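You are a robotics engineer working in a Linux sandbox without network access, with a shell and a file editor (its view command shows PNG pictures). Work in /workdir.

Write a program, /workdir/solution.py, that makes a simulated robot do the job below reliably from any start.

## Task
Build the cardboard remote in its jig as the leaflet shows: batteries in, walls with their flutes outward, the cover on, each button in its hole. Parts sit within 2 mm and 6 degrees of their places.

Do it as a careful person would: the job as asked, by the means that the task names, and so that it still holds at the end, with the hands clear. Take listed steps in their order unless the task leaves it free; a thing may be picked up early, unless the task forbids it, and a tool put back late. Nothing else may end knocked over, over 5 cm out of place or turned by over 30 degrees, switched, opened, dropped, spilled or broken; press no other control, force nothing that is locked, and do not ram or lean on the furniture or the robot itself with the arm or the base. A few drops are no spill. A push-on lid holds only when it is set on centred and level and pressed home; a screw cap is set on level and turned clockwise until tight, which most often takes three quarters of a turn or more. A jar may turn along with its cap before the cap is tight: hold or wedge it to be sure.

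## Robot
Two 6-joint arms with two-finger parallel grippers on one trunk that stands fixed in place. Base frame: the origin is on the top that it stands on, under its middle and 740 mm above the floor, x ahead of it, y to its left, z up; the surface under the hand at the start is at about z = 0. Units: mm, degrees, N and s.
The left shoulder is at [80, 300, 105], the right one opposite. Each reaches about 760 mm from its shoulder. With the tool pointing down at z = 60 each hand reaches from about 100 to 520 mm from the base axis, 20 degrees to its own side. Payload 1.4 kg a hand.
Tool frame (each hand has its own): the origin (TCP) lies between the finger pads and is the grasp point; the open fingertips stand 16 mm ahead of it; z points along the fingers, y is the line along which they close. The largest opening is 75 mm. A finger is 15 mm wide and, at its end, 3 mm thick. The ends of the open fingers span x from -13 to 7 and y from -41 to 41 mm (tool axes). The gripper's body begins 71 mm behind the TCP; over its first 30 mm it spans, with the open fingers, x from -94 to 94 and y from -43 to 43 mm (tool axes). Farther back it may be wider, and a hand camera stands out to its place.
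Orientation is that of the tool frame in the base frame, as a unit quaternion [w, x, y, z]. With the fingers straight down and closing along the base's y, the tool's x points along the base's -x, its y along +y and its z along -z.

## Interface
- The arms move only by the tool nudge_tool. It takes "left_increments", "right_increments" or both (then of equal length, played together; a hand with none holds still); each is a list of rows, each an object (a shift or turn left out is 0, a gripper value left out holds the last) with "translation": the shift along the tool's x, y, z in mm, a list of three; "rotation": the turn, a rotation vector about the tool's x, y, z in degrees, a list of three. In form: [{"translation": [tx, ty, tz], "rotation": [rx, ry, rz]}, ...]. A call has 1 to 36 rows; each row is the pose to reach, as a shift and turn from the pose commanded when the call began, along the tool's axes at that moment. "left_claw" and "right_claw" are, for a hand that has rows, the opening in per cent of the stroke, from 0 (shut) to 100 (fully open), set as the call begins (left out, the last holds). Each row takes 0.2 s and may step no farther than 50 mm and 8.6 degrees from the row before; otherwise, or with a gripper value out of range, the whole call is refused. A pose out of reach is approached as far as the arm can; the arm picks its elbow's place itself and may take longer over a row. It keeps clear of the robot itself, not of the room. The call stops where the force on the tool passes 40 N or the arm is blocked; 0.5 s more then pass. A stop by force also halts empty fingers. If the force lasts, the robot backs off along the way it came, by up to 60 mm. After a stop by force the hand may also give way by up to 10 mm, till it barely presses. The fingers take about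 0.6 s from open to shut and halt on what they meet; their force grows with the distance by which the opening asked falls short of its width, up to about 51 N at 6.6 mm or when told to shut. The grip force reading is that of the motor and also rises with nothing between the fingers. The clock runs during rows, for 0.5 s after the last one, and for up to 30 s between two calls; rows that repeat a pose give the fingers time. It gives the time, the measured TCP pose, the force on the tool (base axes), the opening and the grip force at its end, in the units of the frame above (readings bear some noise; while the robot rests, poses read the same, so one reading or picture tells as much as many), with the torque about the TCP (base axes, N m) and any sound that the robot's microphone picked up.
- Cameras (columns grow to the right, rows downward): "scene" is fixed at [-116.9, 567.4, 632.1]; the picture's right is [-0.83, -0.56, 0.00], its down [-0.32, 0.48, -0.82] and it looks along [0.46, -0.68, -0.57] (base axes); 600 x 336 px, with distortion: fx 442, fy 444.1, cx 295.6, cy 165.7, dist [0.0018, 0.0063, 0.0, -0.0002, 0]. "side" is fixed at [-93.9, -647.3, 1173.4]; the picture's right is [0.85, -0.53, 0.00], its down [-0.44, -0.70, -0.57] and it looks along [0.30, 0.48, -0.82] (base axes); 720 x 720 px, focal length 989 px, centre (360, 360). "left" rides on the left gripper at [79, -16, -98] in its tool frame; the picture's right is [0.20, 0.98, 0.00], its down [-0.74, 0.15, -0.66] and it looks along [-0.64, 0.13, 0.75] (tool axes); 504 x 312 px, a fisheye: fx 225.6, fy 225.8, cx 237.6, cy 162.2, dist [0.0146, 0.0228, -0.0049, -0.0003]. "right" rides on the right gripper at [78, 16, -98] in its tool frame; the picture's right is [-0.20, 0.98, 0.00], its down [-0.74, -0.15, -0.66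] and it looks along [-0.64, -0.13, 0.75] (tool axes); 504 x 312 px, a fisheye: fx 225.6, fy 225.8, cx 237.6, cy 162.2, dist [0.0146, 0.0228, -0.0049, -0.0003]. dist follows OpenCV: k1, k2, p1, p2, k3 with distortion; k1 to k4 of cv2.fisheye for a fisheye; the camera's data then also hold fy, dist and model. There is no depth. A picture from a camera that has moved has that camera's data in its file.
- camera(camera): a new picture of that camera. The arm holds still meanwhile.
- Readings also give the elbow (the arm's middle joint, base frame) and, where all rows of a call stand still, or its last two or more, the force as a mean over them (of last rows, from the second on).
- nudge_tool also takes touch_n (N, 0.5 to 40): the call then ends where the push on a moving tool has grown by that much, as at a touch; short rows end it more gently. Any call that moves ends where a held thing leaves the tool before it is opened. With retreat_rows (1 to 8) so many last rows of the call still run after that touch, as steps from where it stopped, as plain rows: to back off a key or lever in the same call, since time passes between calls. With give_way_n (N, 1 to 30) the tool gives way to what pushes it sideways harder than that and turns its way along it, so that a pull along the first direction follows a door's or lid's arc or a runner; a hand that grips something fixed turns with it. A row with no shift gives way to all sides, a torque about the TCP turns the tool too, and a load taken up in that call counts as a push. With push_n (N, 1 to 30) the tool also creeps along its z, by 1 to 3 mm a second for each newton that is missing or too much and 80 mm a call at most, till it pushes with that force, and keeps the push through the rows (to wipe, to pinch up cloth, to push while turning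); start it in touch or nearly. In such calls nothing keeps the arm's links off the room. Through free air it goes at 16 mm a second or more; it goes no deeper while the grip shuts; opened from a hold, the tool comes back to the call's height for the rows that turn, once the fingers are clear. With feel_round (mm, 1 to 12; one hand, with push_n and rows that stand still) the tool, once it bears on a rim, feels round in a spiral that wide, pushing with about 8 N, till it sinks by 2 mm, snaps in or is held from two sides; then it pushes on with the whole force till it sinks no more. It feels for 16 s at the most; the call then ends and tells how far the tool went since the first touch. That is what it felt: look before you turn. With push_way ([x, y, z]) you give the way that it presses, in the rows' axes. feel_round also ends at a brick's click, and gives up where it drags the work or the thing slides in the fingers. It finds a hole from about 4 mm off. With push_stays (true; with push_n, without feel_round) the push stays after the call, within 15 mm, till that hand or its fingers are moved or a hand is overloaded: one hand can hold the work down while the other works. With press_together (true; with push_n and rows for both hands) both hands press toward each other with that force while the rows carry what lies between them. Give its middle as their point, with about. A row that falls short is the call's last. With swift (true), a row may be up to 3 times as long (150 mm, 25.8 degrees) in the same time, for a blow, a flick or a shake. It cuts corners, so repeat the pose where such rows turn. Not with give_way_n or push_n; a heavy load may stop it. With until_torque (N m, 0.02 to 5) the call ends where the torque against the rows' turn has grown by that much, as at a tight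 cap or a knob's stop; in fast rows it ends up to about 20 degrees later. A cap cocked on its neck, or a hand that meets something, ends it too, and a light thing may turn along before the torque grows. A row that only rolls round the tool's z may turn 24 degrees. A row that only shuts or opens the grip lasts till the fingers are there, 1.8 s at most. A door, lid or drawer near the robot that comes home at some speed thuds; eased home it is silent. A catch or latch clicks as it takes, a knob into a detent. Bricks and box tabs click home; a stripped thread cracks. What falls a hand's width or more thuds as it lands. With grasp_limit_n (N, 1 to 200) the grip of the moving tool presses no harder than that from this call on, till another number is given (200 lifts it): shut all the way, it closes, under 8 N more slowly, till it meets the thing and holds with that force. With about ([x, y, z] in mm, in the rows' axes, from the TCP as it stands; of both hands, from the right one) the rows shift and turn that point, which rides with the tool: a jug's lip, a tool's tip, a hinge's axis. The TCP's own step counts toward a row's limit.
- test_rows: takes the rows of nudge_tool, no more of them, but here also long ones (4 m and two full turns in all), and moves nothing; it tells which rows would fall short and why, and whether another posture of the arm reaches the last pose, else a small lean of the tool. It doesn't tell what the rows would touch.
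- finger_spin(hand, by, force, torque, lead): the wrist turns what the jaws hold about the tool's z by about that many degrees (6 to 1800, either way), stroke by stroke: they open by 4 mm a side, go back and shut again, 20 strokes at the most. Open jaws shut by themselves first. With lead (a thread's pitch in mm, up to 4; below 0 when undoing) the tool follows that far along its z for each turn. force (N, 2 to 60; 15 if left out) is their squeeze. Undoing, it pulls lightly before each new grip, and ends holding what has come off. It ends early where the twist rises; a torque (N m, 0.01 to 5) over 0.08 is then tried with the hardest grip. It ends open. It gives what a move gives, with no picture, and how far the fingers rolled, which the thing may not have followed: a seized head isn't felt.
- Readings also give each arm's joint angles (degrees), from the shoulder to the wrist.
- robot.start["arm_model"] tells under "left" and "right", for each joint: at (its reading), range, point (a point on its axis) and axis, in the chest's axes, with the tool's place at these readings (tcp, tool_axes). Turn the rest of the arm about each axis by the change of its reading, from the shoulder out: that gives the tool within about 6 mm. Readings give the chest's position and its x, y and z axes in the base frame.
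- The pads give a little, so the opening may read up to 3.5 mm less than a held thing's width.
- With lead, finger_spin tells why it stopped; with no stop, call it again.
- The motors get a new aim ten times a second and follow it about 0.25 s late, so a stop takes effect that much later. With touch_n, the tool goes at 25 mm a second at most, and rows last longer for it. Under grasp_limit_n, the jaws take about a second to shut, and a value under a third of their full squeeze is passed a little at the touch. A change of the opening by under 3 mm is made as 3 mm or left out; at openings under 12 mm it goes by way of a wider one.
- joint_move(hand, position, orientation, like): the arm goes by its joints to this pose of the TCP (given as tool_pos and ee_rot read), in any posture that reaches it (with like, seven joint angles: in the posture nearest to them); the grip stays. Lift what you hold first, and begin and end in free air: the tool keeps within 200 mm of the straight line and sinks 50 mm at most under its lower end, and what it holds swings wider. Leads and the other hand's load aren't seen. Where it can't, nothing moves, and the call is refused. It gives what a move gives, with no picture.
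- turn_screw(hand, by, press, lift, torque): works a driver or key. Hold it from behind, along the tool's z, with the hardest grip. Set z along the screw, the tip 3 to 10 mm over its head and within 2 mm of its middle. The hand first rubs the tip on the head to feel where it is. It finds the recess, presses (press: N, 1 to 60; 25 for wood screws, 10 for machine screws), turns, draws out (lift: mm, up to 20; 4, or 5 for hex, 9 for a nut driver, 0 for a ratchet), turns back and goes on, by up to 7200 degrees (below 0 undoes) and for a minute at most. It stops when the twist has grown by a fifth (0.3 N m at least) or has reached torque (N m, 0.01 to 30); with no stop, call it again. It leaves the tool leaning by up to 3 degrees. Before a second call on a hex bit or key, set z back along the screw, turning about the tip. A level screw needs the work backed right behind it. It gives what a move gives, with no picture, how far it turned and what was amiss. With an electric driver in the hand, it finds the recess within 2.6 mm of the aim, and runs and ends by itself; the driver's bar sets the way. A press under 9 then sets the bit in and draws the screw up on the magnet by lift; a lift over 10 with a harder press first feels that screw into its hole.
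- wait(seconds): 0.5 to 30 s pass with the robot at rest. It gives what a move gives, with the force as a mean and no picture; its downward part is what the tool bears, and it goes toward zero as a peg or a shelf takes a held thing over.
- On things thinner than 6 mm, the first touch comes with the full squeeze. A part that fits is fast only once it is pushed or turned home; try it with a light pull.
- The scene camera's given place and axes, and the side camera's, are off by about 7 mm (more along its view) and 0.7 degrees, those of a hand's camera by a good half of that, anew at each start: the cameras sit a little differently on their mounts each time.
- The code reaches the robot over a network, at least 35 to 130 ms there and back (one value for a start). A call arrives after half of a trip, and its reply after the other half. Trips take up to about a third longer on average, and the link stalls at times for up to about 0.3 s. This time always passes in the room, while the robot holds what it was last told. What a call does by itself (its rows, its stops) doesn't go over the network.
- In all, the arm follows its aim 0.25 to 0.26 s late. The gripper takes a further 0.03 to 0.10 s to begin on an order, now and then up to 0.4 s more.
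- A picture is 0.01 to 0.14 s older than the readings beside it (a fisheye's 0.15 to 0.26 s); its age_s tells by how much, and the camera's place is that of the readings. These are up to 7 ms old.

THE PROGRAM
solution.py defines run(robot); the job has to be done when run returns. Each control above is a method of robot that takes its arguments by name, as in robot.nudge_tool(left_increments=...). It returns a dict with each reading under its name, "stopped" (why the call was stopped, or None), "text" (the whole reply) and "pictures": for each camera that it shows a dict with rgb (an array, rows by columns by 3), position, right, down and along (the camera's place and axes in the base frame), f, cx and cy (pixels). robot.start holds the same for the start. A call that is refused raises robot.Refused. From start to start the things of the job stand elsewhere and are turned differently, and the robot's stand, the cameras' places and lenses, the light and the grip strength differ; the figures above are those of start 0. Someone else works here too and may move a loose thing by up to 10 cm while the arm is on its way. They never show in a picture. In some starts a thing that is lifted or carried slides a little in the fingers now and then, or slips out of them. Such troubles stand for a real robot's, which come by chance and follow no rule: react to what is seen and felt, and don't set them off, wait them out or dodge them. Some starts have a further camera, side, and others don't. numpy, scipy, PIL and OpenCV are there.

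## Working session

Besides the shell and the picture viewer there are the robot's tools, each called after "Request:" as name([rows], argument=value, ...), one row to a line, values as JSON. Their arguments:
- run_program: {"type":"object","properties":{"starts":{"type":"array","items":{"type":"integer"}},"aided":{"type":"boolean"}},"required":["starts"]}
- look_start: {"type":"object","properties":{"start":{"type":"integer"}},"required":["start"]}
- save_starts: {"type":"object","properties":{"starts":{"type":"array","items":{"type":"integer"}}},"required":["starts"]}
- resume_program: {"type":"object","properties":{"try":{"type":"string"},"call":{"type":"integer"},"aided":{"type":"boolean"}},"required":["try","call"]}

Start 0 reads:
t: 0.0
left_tool_pos: [395.9, 295.5, 121.7]
left_ee_rot: [-0.005, 0.0, 1.0, -0.003]
left_ft_force: [-0.1, -0.6, -1.4]
left_wrist_torque: [0.0, -0.02, 0.0]
left_gripper_width: 75.0
left_grip_force: 0.1
left_joint angles: [0.5, 24.8, 0.0, 75.1, 80.6, 89.6, 0.5]
left_elbow: [190.9, 299.0, 344.9]
right_tool_pos: [398.6, -295.6, 124.4]
right_ee_rot: [-0.005, -0.001, 1.0, 0.003]
right_ft_force: [0.5, -0.1, 0.2]
right_wrist_torque: [-0.02, 0.02, -0.01]
right_gripper_width: 75.0
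right_grip_force: 0.1
right_joint angles: [0.5, 25.6, 0.0, 73.4, 81.6, 89.6, 0.4]
right_elbow: [194.1, -299.1, 343.1]
chest position: [-0.1, -0.0, 105.1]
chest axes: [[1.0, 0.0, 0.0], [0.0, 1.0, 0.0], [0.0, 0.0, 1.0]]
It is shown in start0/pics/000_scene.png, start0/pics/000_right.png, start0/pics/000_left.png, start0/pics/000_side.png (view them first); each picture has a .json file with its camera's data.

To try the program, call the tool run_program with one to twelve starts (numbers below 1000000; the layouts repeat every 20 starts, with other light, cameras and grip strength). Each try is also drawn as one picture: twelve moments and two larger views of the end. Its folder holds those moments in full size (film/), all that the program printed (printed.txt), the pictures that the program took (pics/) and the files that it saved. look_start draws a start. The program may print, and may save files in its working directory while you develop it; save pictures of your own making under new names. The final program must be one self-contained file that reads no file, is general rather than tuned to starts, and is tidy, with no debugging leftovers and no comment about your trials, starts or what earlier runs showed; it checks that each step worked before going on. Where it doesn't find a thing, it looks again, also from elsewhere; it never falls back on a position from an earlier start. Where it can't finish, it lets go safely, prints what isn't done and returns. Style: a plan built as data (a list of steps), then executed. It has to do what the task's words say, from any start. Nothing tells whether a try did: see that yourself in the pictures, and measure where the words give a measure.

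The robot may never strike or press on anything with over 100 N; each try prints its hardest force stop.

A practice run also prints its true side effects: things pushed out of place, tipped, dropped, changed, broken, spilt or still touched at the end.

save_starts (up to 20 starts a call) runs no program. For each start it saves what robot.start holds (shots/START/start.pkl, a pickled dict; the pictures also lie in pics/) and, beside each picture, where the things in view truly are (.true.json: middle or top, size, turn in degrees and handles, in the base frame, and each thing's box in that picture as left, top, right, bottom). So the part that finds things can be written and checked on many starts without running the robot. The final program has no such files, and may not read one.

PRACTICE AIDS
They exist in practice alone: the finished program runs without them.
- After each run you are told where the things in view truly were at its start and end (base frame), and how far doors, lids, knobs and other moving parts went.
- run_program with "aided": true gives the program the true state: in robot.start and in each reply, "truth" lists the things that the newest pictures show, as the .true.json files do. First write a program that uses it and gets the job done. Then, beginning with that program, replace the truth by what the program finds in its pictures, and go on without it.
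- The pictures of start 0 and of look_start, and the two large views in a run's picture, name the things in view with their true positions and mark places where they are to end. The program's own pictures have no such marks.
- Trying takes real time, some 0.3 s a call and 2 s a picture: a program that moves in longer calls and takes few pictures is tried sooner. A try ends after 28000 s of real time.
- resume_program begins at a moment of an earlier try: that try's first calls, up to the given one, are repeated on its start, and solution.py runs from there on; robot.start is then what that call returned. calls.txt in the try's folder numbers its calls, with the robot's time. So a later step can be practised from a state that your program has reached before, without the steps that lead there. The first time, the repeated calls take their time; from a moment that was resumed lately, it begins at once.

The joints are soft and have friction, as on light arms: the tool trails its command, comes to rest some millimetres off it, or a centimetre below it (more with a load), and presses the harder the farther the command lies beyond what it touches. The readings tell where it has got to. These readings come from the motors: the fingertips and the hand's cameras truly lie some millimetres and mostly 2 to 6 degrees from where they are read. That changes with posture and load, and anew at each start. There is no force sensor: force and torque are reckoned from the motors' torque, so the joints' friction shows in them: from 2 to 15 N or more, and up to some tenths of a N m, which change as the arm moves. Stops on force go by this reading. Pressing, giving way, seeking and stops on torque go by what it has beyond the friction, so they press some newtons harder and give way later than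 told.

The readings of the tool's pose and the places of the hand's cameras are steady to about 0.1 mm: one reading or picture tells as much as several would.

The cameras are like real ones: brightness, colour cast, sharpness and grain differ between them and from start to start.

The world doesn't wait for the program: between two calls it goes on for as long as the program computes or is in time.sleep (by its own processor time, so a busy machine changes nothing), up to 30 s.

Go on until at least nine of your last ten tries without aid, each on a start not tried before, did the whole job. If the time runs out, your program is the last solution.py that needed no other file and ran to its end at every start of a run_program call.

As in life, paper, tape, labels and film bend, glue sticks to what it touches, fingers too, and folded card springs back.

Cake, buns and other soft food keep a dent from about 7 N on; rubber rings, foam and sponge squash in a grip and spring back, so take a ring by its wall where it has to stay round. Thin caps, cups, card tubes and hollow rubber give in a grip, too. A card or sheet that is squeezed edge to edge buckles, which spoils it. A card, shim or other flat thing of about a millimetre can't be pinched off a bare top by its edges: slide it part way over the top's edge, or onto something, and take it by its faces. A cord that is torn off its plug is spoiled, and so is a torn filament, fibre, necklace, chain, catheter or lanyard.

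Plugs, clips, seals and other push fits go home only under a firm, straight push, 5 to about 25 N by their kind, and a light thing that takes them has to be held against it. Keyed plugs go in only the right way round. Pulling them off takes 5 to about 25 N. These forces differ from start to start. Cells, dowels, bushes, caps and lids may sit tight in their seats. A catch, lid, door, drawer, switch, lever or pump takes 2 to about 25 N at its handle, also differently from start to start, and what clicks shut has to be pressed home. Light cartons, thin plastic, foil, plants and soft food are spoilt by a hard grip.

```bash
cd /workdir; ls -laR . | head -50; for f in start0/pics/*.json; do echo $f; cat $f; echo; done; nproc; free -g; python3 -V
```

```text
.:
total 16
drwxr-xr-x  4 agent agent 4096 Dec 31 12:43 .
drwxr-xr-x 22 root  root  4096 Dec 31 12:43 ..
drwxr-xr-x  2 agent agent 4096 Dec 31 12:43 pics
drwxr-xr-x  3 agent agent 4096 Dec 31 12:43 start0

./pics:
total 8
drwxr-xr-x 2 agent agent 4096 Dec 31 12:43 .
drwxr-xr-x 4 agent agent 4096 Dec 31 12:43 ..

./start0:
total 12
drwxr-xr-x 3 agent agent 4096 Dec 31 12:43 .
drwxr-xr-x 4 agent agent 4096 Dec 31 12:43 ..
drwxr-xr-x 2 agent agent 4096 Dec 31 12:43 pics

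./start0/pics:
total 1624
drwxr-xr-x 2 agent agent   4096 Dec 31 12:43 .
drwxr-xr-x 3 agent agent   4096 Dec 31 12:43 ..
-rw-r--r-- 1 agent agent    272 Jan  1  1970 000_left.json
-rw-r--r-- 1 agent agent 239289 Jan  1  1970 000_left.png
-rw-r--r-- 1 agent agent    273 Jan  1  1970 000_right.json
-rw-r--r-- 1 agent agent 212453 Jan  1  1970 000_right.png
-rw-r--r-- 1 agent agent    270 Jan  1  1970 000_scene.json
-rw-r--r-- 1 agent agent 310399 Jan  1  1970 000_scene.png
-rw-r--r-- 1 agent agent    194 Jan  1  1970 000_side.json
-rw-r--r-- 1 agent agent 871041 Jan  1  1970 000_side.png
start0/pics/000_left.json
{"position": [318.5, 280.4, 220.5], "right": [-0.2033, 0.9791, -0.006], "down": [0.7451, 0.1587, 0.6479], "along": [0.6353, 0.1272, -0.7617], "f": 225.6, "cx": 237.6, "cy": 162.2, "fy": 225.8, "dist": [0.0146, 0.0228, -0.0049, -0.0003], "model": "fisheye", "age_s": 0.236}
start0/pics/000_right.json
{"position": [319.9, -279.4, 223.4], "right": [0.2012, 0.9795, 0.0026], "down": [0.7463, -0.155, 0.6473], "along": [0.6344, -0.1283, -0.7622], "f": 225.6, "cx": 237.6, "cy": 162.2, "fy": 225.8, "dist": [0.0146, 0.0228, -0.0049, -0.0003], "model": "fisheye", "age_s": 0.229}
start0/pics/000_scene.json
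{"position": [-116.9, 567.4, 632.1], "right": [-0.8271, -0.562, 0.0], "down": [-0.3232, 0.4756, -0.8181], "along": [0.4598, -0.6767, -0.575], "f": 442.0, "cx": 295.6, "cy": 165.7, "fy": 444.1, "dist": [0.0018, 0.0063, 0.0, -0.0002, 0], "model": "radial", "age_s": 0.055}
start0/pics/000_side.json
{"position": [-93.9, -647.3, 1173.4], "right": [0.8473, -0.5312, 0.0], "down": [-0.437, -0.697, -0.5685], "along": [0.302, 0.4817, -0.8227], "f": 989.1, "cx": 360.0, "cy": 360.0, "age_s": 0.048}
2
               total        used        free      shared  buff/cache   available
Mem:               3           0           3           0           0           3
Swap:              0           0           0
Python 3.13.15
```

View /workdir/start0/pics/000_scene.png

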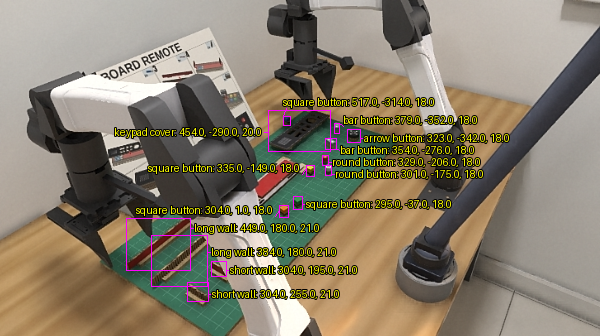

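View /workdir/start0/pics/000_side.png

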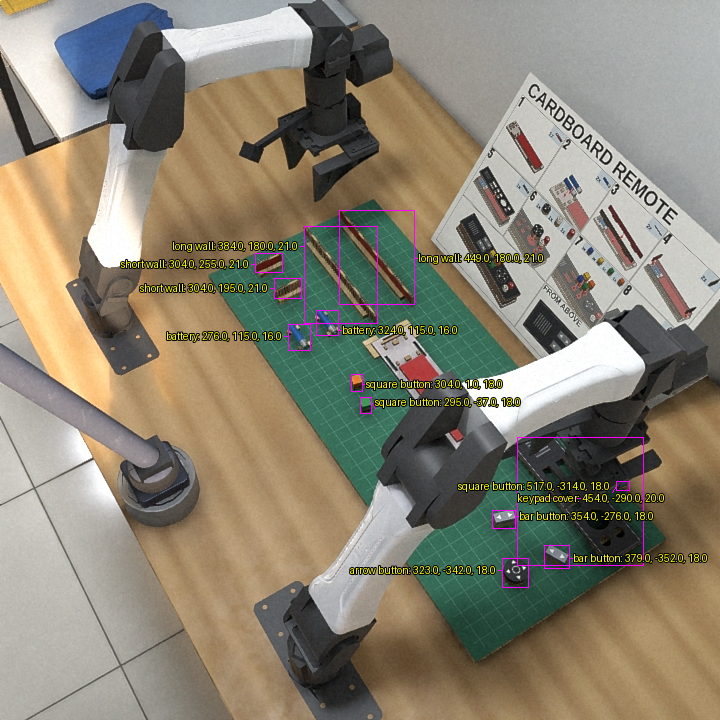

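View /workdir/start0/pics/000_left.png

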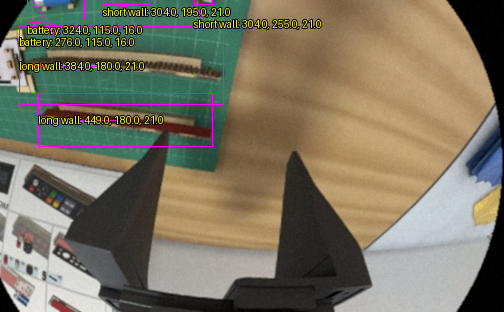

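View /workdir/start0/pics/000_right.png

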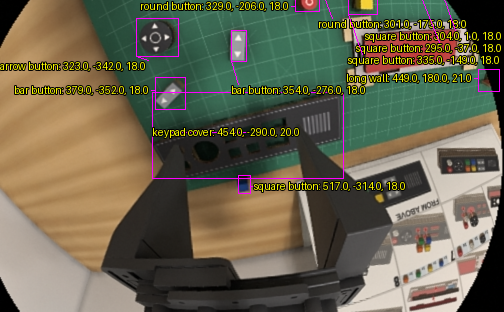

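Request:
save_starts(starts=[0,1,2,3,4,5,6,7,8,9,10,11,12,13,14,15,16,17,18,19])

```text
shots/0: start.pkl, pics/000_scene.true.json, pics/000_right.true.json, pics/000_left.true.json, pics/000_side.true.json
shots/1: start.pkl, pics/000_scene.true.json, pics/000_right.true.json, pics/000_left.true.json, pics/000_side.true.json
shots/2: start.pkl, pics/000_scene.true.json, pics/000_right.true.json, pics/000_left.true.json, pics/000_side.true.json
shots/3: start.pkl, pics/000_scene.true.json, pics/000_right.true.json, pics/000_left.true.json, pics/000_side.true.json
shots/4: start.pkl, pics/000_scene.true.json, pics/000_right.true.json, pics/000_left.true.json, pics/000_side.true.json
shots/5: start.pkl, pics/000_scene.true.json, pics/000_right.true.json, pics/000_left.true.json, pics/000_side.true.json
shots/6: start.pkl, pics/000_scene.true.json, pics/000_right.true.json, pics/000_left.true.json, pics/000_side.true.json
shots/7: start.pkl, pics/000_scene.true.json, pics/000_right.true.json, pics/000_left.true.json, pics/000_side.true.json
shots/8: start.pkl, pics/000_scene.true.json, pics/000_right.true.json, pics/000_left.true.json, pics/000_side.true.json
shots/9: start.pkl, pics/000_scene.true.json, pics/000_right.true.json, pics/000_left.true.json, pics/000_side.true.json
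shots/10: start.pkl, pics/000_scene.true.json, pics/000_right.true.json, pics/000_left.true.json, pics/000_side.true.json
shots/11: start.pkl, pics/000_scene.true.json, pics/000_right.true.json, pics/000_left.true.json, pics/000_side.true.json
shots/12: start.pkl, pics/000_scene.true.json, pics/000_right.true.json, pics/000_left.true.json, pics/000_side.true.json
shots/13: start.pkl, pics/000_scene.true.json, pics/000_right.true.json, pics/000_left.true.json, pics/000_side.true.json
shots/14: start.pkl, pics/000_scene.true.json, pics/000_right.true.json, pics/000_left.true.json, pics/000_side.true.json
shots/15: start.pkl, pics/000_scene.true.json, pics/000_right.true.json, pics/000_left.true.json, pics/000_side.true.json
shots/16: start.pkl, pics/000_scene.true.json, pics/000_right.true.json, pics/000_left.true.json, pics/000_side.true.json
shots/17: start.pkl, pics/000_scene.true.json, pics/000_right.true.json, pics/000_left.true.json, pics/000_side.true.json
shots/18: start.pkl, pics/000_scene.true.json, pics/000_right.true.json, pics/000_left.true.json, pics/000_side.true.json
shots/19: start.pkl, pics/000_scene.true.json, pics/000_right.true.json, pics/000_left.true.json, pics/000_side.true.json
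```

```bash
cd /workdir; ls shots/0 shots/0/pics; for f in shots/0/pics/*.true.json; do echo $f; cat $f; echo; done; python3 -c "
import pickle
s=pickle.load(open('shots/0/start.pkl','rb'))
for k,v in s.items():
    if k=='pictures':
        for c,p in v.items(): print(c,{a:(b if a!='rgb' else b.shape) for a,b in p.items()})
    else: print(k,repr(v))
"; pip list 2>/dev/null
```

```text
shots/0:
pics
start.pkl

shots/0/pics:
000_left.json
000_left.png
000_left.true.json
000_right.json
000_right.png
000_right.true.json
000_scene.json
000_scene.png
000_scene.true.json
000_side.json
000_side.png
000_side.true.json
shots/0/pics/000_left.true.json
{"time_s": 0.0, "things": [{"name": "long wall", "centre": [449.0, 180.0, 21.0], "size": [205.0, 4.0, 22.0], "yaw": 90.0, "tilt": 0, "foot_top_z": [10.0, 32.0], "box": [38, 93, 212, 146]}, {"name": "long wall", "centre": [384.0, 180.0, 21.0], "size": [205.0, 4.0, 22.0], "yaw": -90.0, "tilt": 0, "foot_top_z": [10.0, 32.0], "box": [19, 26, 223, 104]}, {"name": "short wall", "centre": [304.0, 195.0, 21.0], "size": [43.0, 4.0, 22.0], "yaw": 0.0, "tilt": 0, "foot_top_z": [10.0, 32.0], "box": [103, -62, 149, 4]}, {"name": "short wall", "centre": [304.0, 255.0, 21.0], "size": [43.0, 4.0, 22.0], "yaw": 180.0, "tilt": 0, "foot_top_z": [10.0, 32.0], "box": [194, -54, 212, 4]}, {"name": "battery", "centre": [324.0, 115.0, 16.0], "size": [10.0, 10.0, 44.0], "yaw": -135.0, "tilt": 90, "foot_top_z": [11.0, 21.0], "box": [27, -22, 84, 21]}, {"name": "battery", "centre": [276.0, 115.0, 16.0], "size": [10.0, 10.0, 44.0], "yaw": -135.0, "tilt": 90, "foot_top_z": [11.0, 21.0], "box": [19, -77, 90, -23]}, {"name": "keypad cover", "centre": [454.0, -290.0, 20.0], "size": [210.0, 58.0, 9.0], "yaw": -90.0, "tilt": 0, "foot_top_z": [15.0, 24.0]}, {"name":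 "round button", "centre": [329.0, -206.0, 18.0], "size": [14.0, 14.0, 20.0], "yaw": -111.0, "tilt": 0, "foot_top_z": [8.0, 28.0]}, {"name": "round button", "centre": [301.0, -175.0, 18.0], "size": [14.0, 14.0, 20.0], "yaw": 59.0, "tilt": 0, "foot_top_z": [8.0, 28.0]}, {"name": "arrow button", "centre": [323.0, -342.0, 18.0], "size": [29.0, 29.0, 20.0], "yaw": -109.0, "tilt": 0, "foot_top_z": [8.0, 28.0]}, {"name": "square button", "centre": [304.0, 1.0, 18.0], "size": [13.0, 13.0, 20.0], "yaw": 77.0, "tilt": 0, "foot_top_z": [8.0, 28.0]}, {"name": "square button", "centre": [295.0, -37.0, 18.0], "size": [13.0, 13.0, 20.0], "yaw": 163.0, "tilt": 0, "foot_top_z": [8.0, 28.0]}, {"name": "square button", "centre": [335.0, -149.0, 18.0], "size": [13.0, 13.0, 20.0], "yaw": -6.0, "tilt": 0, "foot_top_z": [8.0, 28.0]}, {"name": "square button", "centre": [517.0, -314.0, 18.0], "size": [13.0, 13.0, 20.0], "yaw": -96.0, "tilt": 0, "foot_top_z": [8.0, 28.0]}, {"name": "bar button", "centre": [354.0, -276.0, 18.0], "size": [26.0, 12.0, 20.0], "yaw": -18.0, "tilt": 0, "foot_top_z": [8.0, 28.0]}, {"name": "bar button", "centre": [379.0, -352.0, 18.0], "size": [26.0, 12.0, 20.0], "yaw": -65.0, "tilt": 0, "foot_top_z": [8.0, 28.0]}]}
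shots/0/pics/000_right.true.json
{"time_s": 0.0, "things": [{"name": "long wall", "centre": [449.0, 180.0, 21.0], "size": [205.0, 4.0, 22.0], "yaw": 90.0, "tilt": 0, "foot_top_z": [10.0, 32.0], "box": [478, 69, 499, 91]}, {"name": "long wall", "centre": [384.0, 180.0, 21.0], "size": [205.0, 4.0, 22.0], "yaw": -90.0, "tilt": 0, "foot_top_z": [10.0, 32.0]}, {"name": "short wall", "centre": [304.0, 195.0, 21.0], "size": [43.0, 4.0, 22.0], "yaw": 0.0, "tilt": 0, "foot_top_z": [10.0, 32.0]}, {"name": "short wall", "centre": [304.0, 255.0, 21.0], "size": [43.0, 4.0, 22.0], "yaw": 180.0, "tilt": 0, "foot_top_z": [10.0, 32.0]}, {"name": "battery", "centre": [324.0, 115.0, 16.0], "size": [10.0, 10.0, 44.0], "yaw": -135.0, "tilt": 90, "foot_top_z": [11.0, 21.0]}, {"name": "battery", "centre": [276.0, 115.0, 16.0], "size": [10.0, 10.0, 44.0], "yaw": -135.0, "tilt": 90, "foot_top_z": [11.0, 21.0]}, {"name": "keypad cover", "centre": [454.0, -290.0, 20.0], "size": [210.0, 58.0, 9.0], "yaw": -90.0, "tilt": 0, "foot_top_z": [15.0, 24.0], "box": [152, 92, 343, 178]}, {"name": "round button", "centre": [329.0, -206.0, 18.0], "size": [14.0, 14.0, 20.0], "yaw": -111.0, "tilt": 0, "foot_top_z": [8.0, 28.0], "box": [295, -8, 319, 11]}, {"name": "round button", "centre": [301.0, -175.0, 18.0], "size": [14.0, 14.0, 20.0], "yaw": 59.0, "tilt": 0, "foot_top_z": [8.0, 28.0], "box": [318, -44, 347, -19]}, {"name": "arrow button", "centre": [323.0, -342.0, 18.0], "size": [29.0, 29.0, 20.0], "yaw": -109.0, "tilt": 0, "foot_top_z": [8.0, 28.0], "box": [136, 18, 178, 56]}, {"name": "square button", "centre": [304.0, 1.0, 18.0], "size": [13.0, 13.0, 20.0], "yaw": 77.0, "tilt": 0, "foot_top_z": [8.0, 28.0], "box": [441, -40, 469, -10]}, {"name": "square button", "centre": [295.0, -37.0, 18.0], "size": [13.0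, 13.0, 20.0], "yaw": 163.0, "tilt": 0, "foot_top_z": [8.0, 28.0], "box": [417, -55, 462, -13]}, {"name": "square button", "centre": [335.0, -149.0, 18.0], "size": [13.0, 13.0, 20.0], "yaw": -6.0, "tilt": 0, "foot_top_z": [8.0, 28.0], "box": [348, -10, 377, 14]}, {"name": "square button", "centre": [517.0, -314.0, 18.0], "size": [13.0, 13.0, 20.0], "yaw": -96.0, "tilt": 0, "foot_top_z": [8.0, 28.0], "box": [238, 175, 250, 193]}, {"name": "bar button", "centre": [354.0, -276.0, 18.0], "size": [26.0, 12.0, 20.0], "yaw": -18.0, "tilt": 0, "foot_top_z": [8.0, 28.0], "box": [231, 30, 246, 61]}, {"name": "bar button", "centre": [379.0, -352.0, 18.0], "size": [26.0, 12.0, 20.0], "yaw": -65.0, "tilt": 0, "foot_top_z": [8.0, 28.0], "box": [155, 77, 185, 109]}]}
shots/0/pics/000_scene.true.json
{"time_s": 0.0, "things": [{"name": "long wall", "centre": [449.0, 180.0, 21.0], "size": [205.0, 4.0, 22.0], "yaw": 90.0, "tilt": 0, "foot_top_z": [10.0, 32.0], "box": [126, 218, 190, 270]}, {"name": "long wall", "centre": [384.0, 180.0, 21.0], "size": [205.0, 4.0, 22.0], "yaw": -90.0, "tilt": 0, "foot_top_z": [10.0, 32.0], "box": [151, 235, 207, 286]}, {"name": "short wall", "centre": [304.0, 195.0, 21.0], "size": [43.0, 4.0, 22.0], "yaw": 0.0, "tilt": 0, "foot_top_z": [10.0, 32.0], "box": [211, 261, 226, 276]}, {"name": "short wall", "centre": [304.0, 255.0, 21.0], "size": [43.0, 4.0, 22.0], "yaw": 180.0, "tilt": 0, "foot_top_z": [10.0, 32.0], "box": [187, 282, 208, 301]}, {"name": "battery", "centre": [324.0, 115.0, 16.0], "size": [10.0, 10.0, 44.0], "yaw": -135.0, "tilt": 90, "foot_top_z": [11.0, 21.0]}, {"name": "battery", "centre": [276.0, 115.0, 16.0], "size": [10.0, 10.0, 44.0], "yaw": -135.0, "tilt": 90, "foot_top_z": [11.0, 21.0]}, {"name": "keypad cover", "centre": [454.0, -290.0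, 20.0], "size": [210.0, 58.0, 9.0], "yaw": -90.0, "tilt": 0, "foot_top_z": [15.0, 24.0], "box": [268, 110, 330, 151]}, {"name": "round button", "centre": [329.0, -206.0, 18.0], "size": [14.0, 14.0, 20.0], "yaw": -111.0, "tilt": 0, "foot_top_z": [8.0, 28.0], "box": [322, 155, 328, 165]}, {"name": "round button", "centre": [301.0, -175.0, 18.0], "size": [14.0, 14.0, 20.0], "yaw": 59.0, "tilt": 0, "foot_top_z": [8.0, 28.0], "box": [325, 165, 331, 175]}, {"name": "arrow button", "centre": [323.0, -342.0, 18.0], "size": [29.0, 29.0, 20.0], "yaw": -109.0, "tilt": 0, "foot_top_z": [8.0, 28.0], "box": [347, 129, 360, 142]}, {"name": "square button", "centre": [304.0, 1.0, 18.0], "size": [13.0, 13.0, 20.0], "yaw": 77.0, "tilt": 0, "foot_top_z": [8.0, 28.0], "box": [279, 205, 288, 217]}, {"name": "square button", "centre": [295.0, -37.0, 18.0], "size": [13.0, 13.0, 20.0], "yaw": 163.0, "tilt": 0, "foot_top_z": [8.0, 28.0], "box": [293, 196, 302, 209]}, {"name": "square button", "centre": [335.0, -149.0, 18.0], "size": [13.0, 13.0, 20.0], "yaw": -6.0, "tilt": 0, "foot_top_z": [8.0, 28.0], "box": [306, 165, 314, 176]}, {"name": "square button", "centre": [517.0, -314.0, 18.0], "size": [13.0, 13.0, 20.0], "yaw": -96.0, "tilt": 0, "foot_top_z": [8.0, 28.0], "box": [283, 116, 290, 125]}, {"name": "bar button", "centre": [354.0, -276.0, 18.0], "size": [26.0, 12.0, 20.0], "yaw": -18.0, "tilt": 0, "foot_top_z": [8.0, 28.0], "box": [325, 138, 336, 149]}, {"name": "bar button", "centre": [379.0, -352.0, 18.0], "size": [26.0, 12.0, 20.0], "yaw": -65.0, "tilt": 0, "foot_top_z": [8.0, 28.0], "box": [334, 123, 339, 133]}]}
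shots/0/pics/000_side.true.json
{"time_s": 0.0, "things": [{"name": "long wall", "centre": [449.0, 180.0, 21.0], "size": [205.0, 4.0, 22.0], "yaw": 90.0, "tilt": 0, "foot_top_z": [10.0, 32.0], "box": [339, 210, 414, 304]}, {"name": "long wall", "centre": [384.0, 180.0, 21.0], "size": [205.0, 4.0, 22.0], "yaw": -90.0, "tilt": 0, "foot_top_z": [10.0, 32.0], "box": [304, 226, 377, 323]}, {"name": "short wall", "centre": [304.0, 195.0, 21.0], "size": [43.0, 4.0, 22.0], "yaw": 0.0, "tilt": 0, "foot_top_z": [10.0, 32.0], "box": [274, 278, 301, 298]}, {"name": "short wall", "centre": [304.0, 255.0, 21.0], "size": [43.0, 4.0, 22.0], "yaw": 180.0, "tilt": 0, "foot_top_z": [10.0, 32.0], "box": [255, 253, 282, 272]}, {"name": "battery", "centre": [324.0, 115.0, 16.0], "size": [10.0, 10.0, 44.0], "yaw": -135.0, "tilt": 90, "foot_top_z": [11.0, 21.0], "box": [316, 310, 338, 335]}, {"name": "battery", "centre": [276.0, 115.0, 16.0], "size": [10.0, 10.0, 44.0], "yaw": -135.0, "tilt": 90, "foot_top_z": [11.0, 21.0], "box": [288, 324, 310, 350]}, {"name": "keypad cover", "centre": [454.0, -290.0, 20.0], "size": [210.0, 58.0, 9.0], "yaw": -90.0, "tilt": 0, "foot_top_z": [15.0, 24.0], "box": [517, 437, 643, 565]}, {"name": "round button", "centre": [329.0, -206.0, 18.0], "size": [14.0, 14.0, 20.0], "yaw": -111.0, "tilt": 0, "foot_top_z": [8.0, 28.0]}, {"name": "round button", "centre": [301.0, -175.0, 18.0], "size": [14.0, 14.0, 20.0], "yaw": 59.0, "tilt": 0, "foot_top_z": [8.0, 28.0]}, {"name": "arrow button", "centre": [323.0, -342.0, 18.0], "size": [29.0, 29.0, 20.0], "yaw": -109.0, "tilt": 0, "foot_top_z": [8.0, 28.0], "box": [502, 558, 528, 587]}, {"name": "square button", "centre": [304.0, 1.0, 18.0], "size": [13.0, 13.0, 20.0], "yaw": 77.0, "tilt": 0, "foot_top_z": [8.0, 28.0], "box":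 [351, 374, 362, 391]}, {"name": "square button", "centre": [295.0, -37.0, 18.0], "size": [13.0, 13.0, 20.0], "yaw": 163.0, "tilt": 0, "foot_top_z": [8.0, 28.0], "box": [360, 397, 371, 413]}, {"name": "square button", "centre": [335.0, -149.0, 18.0], "size": [13.0, 13.0, 20.0], "yaw": -6.0, "tilt": 0, "foot_top_z": [8.0, 28.0]}, {"name": "square button", "centre": [517.0, -314.0, 18.0], "size": [13.0, 13.0, 20.0], "yaw": -96.0, "tilt": 0, "foot_top_z": [8.0, 28.0], "box": [616, 481, 629, 490]}, {"name": "bar button", "centre": [354.0, -276.0, 18.0], "size": [26.0, 12.0, 20.0], "yaw": -18.0, "tilt": 0, "foot_top_z": [8.0, 28.0], "box": [492, 510, 515, 528]}, {"name": "bar button", "centre": [379.0, -352.0, 18.0], "size": [26.0, 12.0, 20.0], "yaw": -65.0, "tilt": 0, "foot_top_z": [8.0, 28.0], "box": [544, 545, 569, 568]}]}
stopped None
text 't: 0.0\nleft_tool_pos: [395.9, 295.5, 121.7]\nleft_ee_rot: [-0.005, 0.0, 1.0, -0.003]\nleft_ft_force: [-0.1, -0.6, -1.4]\nleft_wrist_torque: [0.0, -0.02, 0.0]\nleft_gripper_width: 75.0\nleft_grip_force: 0.1\nleft_joint angles: [0.5, 24.8, 0.0, 75.1, 80.6, 89.6, 0.5]\nleft_elbow: [190.9, 299.0, 344.9]\nright_tool_pos: [398.6, -295.6, 124.4]\nright_ee_rot: [-0.005, -0.001, 1.0, 0.003]\nright_ft_force: [0.5, -0.1, 0.2]\nright_wrist_torque: [-0.02, 0.02, -0.01]\nright_gripper_width: 75.0\nright_grip_force: 0.1\nright_joint angles: [0.5, 25.6, 0.0, 73.4, 81.6, 89.6, 0.4]\nright_elbow: [194.1, -299.1, 343.1]\nchest position: [-0.1, -0.0, 105.1]\nchest axes: [[1.0, 0.0, 0.0], [0.0, 1.0, 0.0], [0.0, 0.0, 1.0]]'
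t 0.0
left_tool_pos [395.9, 295.5, 121.7]
left_ee_rot [-0.005, 0.0, 1.0, -0.003]
left_ft_force [-0.1, -0.6, -1.4]
left_wrist_torque [0.0, -0.02, 0.0]
left_gripper_width 75.0
left_grip_force 0.1
left_joint angles [0.5, 24.8, 0.0, 75.1, 80.6, 89.6, 0.5]
left_elbow [190.9, 299.0, 344.9]
right_tool_pos [398.6, -295.6, 124.4]
right_ee_rot [-0.005, -0.001, 1.0, 0.003]
right_ft_force [0.5, -0.1, 0.2]
right_wrist_torque [-0.02, 0.02, -0.01]
right_gripper_width 75.0
right_grip_force 0.1
right_joint angles [0.5, 25.6, 0.0, 73.4, 81.6, 89.6, 0.4]
right_elbow [194.1, -299.1, 343.1]
chest position [-0.1, -0.0, 105.1]
chest axes [[1.0, 0.0, 0.0], [0.0, 1.0, 0.0], [0.0, 0.0, 1.0]]
scene {'position': array([-116.9,  567.4,  632.1]), 'right': array([-0.8271, -0.562 ,  0.    ]), 'down': array([-0.3232,  0.4756, -0.8181]), 'along': array([ 0.4598, -0.6767, -0.575 ]), 'f': 442.0, 'cx': 295.6, 'cy': 165.7, 'fy': 444.1, 'dist': array([ 0.0018,  0.0063,  0.    , -0.0002,  0.    ]), 'model': 'radial', 'age_s': 0.055, 'rgb': (336, 600, 3)}
right {'position': array([ 319.9, -279.4,  223.4]), 'right': array([0.2012, 0.9795, 0.0026]), 'down': array([ 0.7463, -0.155 ,  0.6473]), 'along': array([ 0.6344, -0.1283, -0.7622]), 'f': 225.6, 'cx': 237.6, 'cy': 162.2, 'fy': 225.8, 'dist': array([ 0.0146,  0.0228, -0.0049, -0.0003]), 'model': 'fisheye', 'age_s': 0.229, 'rgb': (312, 504, 3)}
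left {'position': array([318.5, 280.4, 220.5]), 'right': array([-0.2033,  0.9791, -0.006 ]), 'down': array([0.7451, 0.1587, 0.6479]), 'along': array([ 0.6353,  0.1272, -0.7617]), 'f': 225.6, 'cx': 237.6, 'cy': 162.2, 'fy': 225.8, 'dist': array([ 0.0146,  0.0228, -0.0049, -0.0003]), 'model': 'fisheye', 'age_s': 0.236, 'rgb': (312, 504, 3)}
side {'position': array([ -93.9, -647.3, 1173.4]), 'right': array([ 0.8473, -0.5312,  0.    ]), 'down': array([-0.437 , -0.697 , -0.5685]), 'along': array([ 0.302 ,  0.4817, -0.8227]), 'f': 989.1, 'cx': 360.0, 'cy': 360.0, 'age_s': 0.048, 'rgb': (720, 720, 3)}
arm_model {'left': {'at': [0.49, 24.77, 0.0, 75.15, 80.64, 89.58, 0.53], 'range': [[-148.0, 173.0], [-88.0, 118.0], [0.0, 0.0], [2.0, 175.0], [-88.0, 88.0], [2.0, 178.0], [-118.0, 118.0]], 'point': [[60.0, 300.0, -40.9], [80.0, 299.8, 0.0], [80.0, 299.8, 0.0], [190.6, 298.9, 239.7], [442.3, 296.7, 256.6], [481.1, 296.4, 182.3], [441.2, 296.5, 147.3]], 'axis': [[0.0, 0.0, -1.0], [0.0085, 1.0, 0.0], [0.0, 0.0, 0.0], [0.0085, 1.0, 0.0], [0.0085, 1.0, 0.0], [0.9999, -0.0085, -0.0097], [0.0097, 0.0073, 0.9999]], 'slides': [False, False, False, False, False, False, False], 'tcp': [395.9, 295.5, 16.8], 'tool_axes': [[-1.0, -0.0007, 0.0098], [-0.0007, 1.0, -0.0073], [-0.0097, -0.0073, -0.9999]]}, 'right': {'at': [0.5, 25.57, 0.0, 73.44, 81.63, 89.65, 0.4], 'range': [[-148.0, 173.0], [-88.0, 118.0], [0.0, 0.0], [2.0, 175.0], [-88.0, 88.0], [2.0, 178.0], [-118.0, 118.0]], 'point': [[60.0, -300.0, -40.9], [80.0, -299.8, 0.0], [80.0, -299.8, 0.0], [193.9, -298.8, 238.2], [445.3, -296.6, 259.1], [484.0, -296.3, 184.6], [444.1, -296.4, 149.8]], 'axis': [[0.0, 0.0, 1.0], [-0.0088, 1.0, 0.0], [0.0, 0.0, 0.0], [-0.0088, 1.0, 0.0], [-0.0088, 1.0, 0.0], [-0.9999, -0.0088, 0.0111], [-0.0112, 0.006, -0.9999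]], 'slides': [False, False, False, False, False, False, False], 'tcp': [398.6, -295.7, 19.3], 'tool_axes': [[-0.9999, -0.0017, 0.0112], [-0.0017, 1.0, 0.0061], [-0.0112, 0.006, -0.9999]]}}
```

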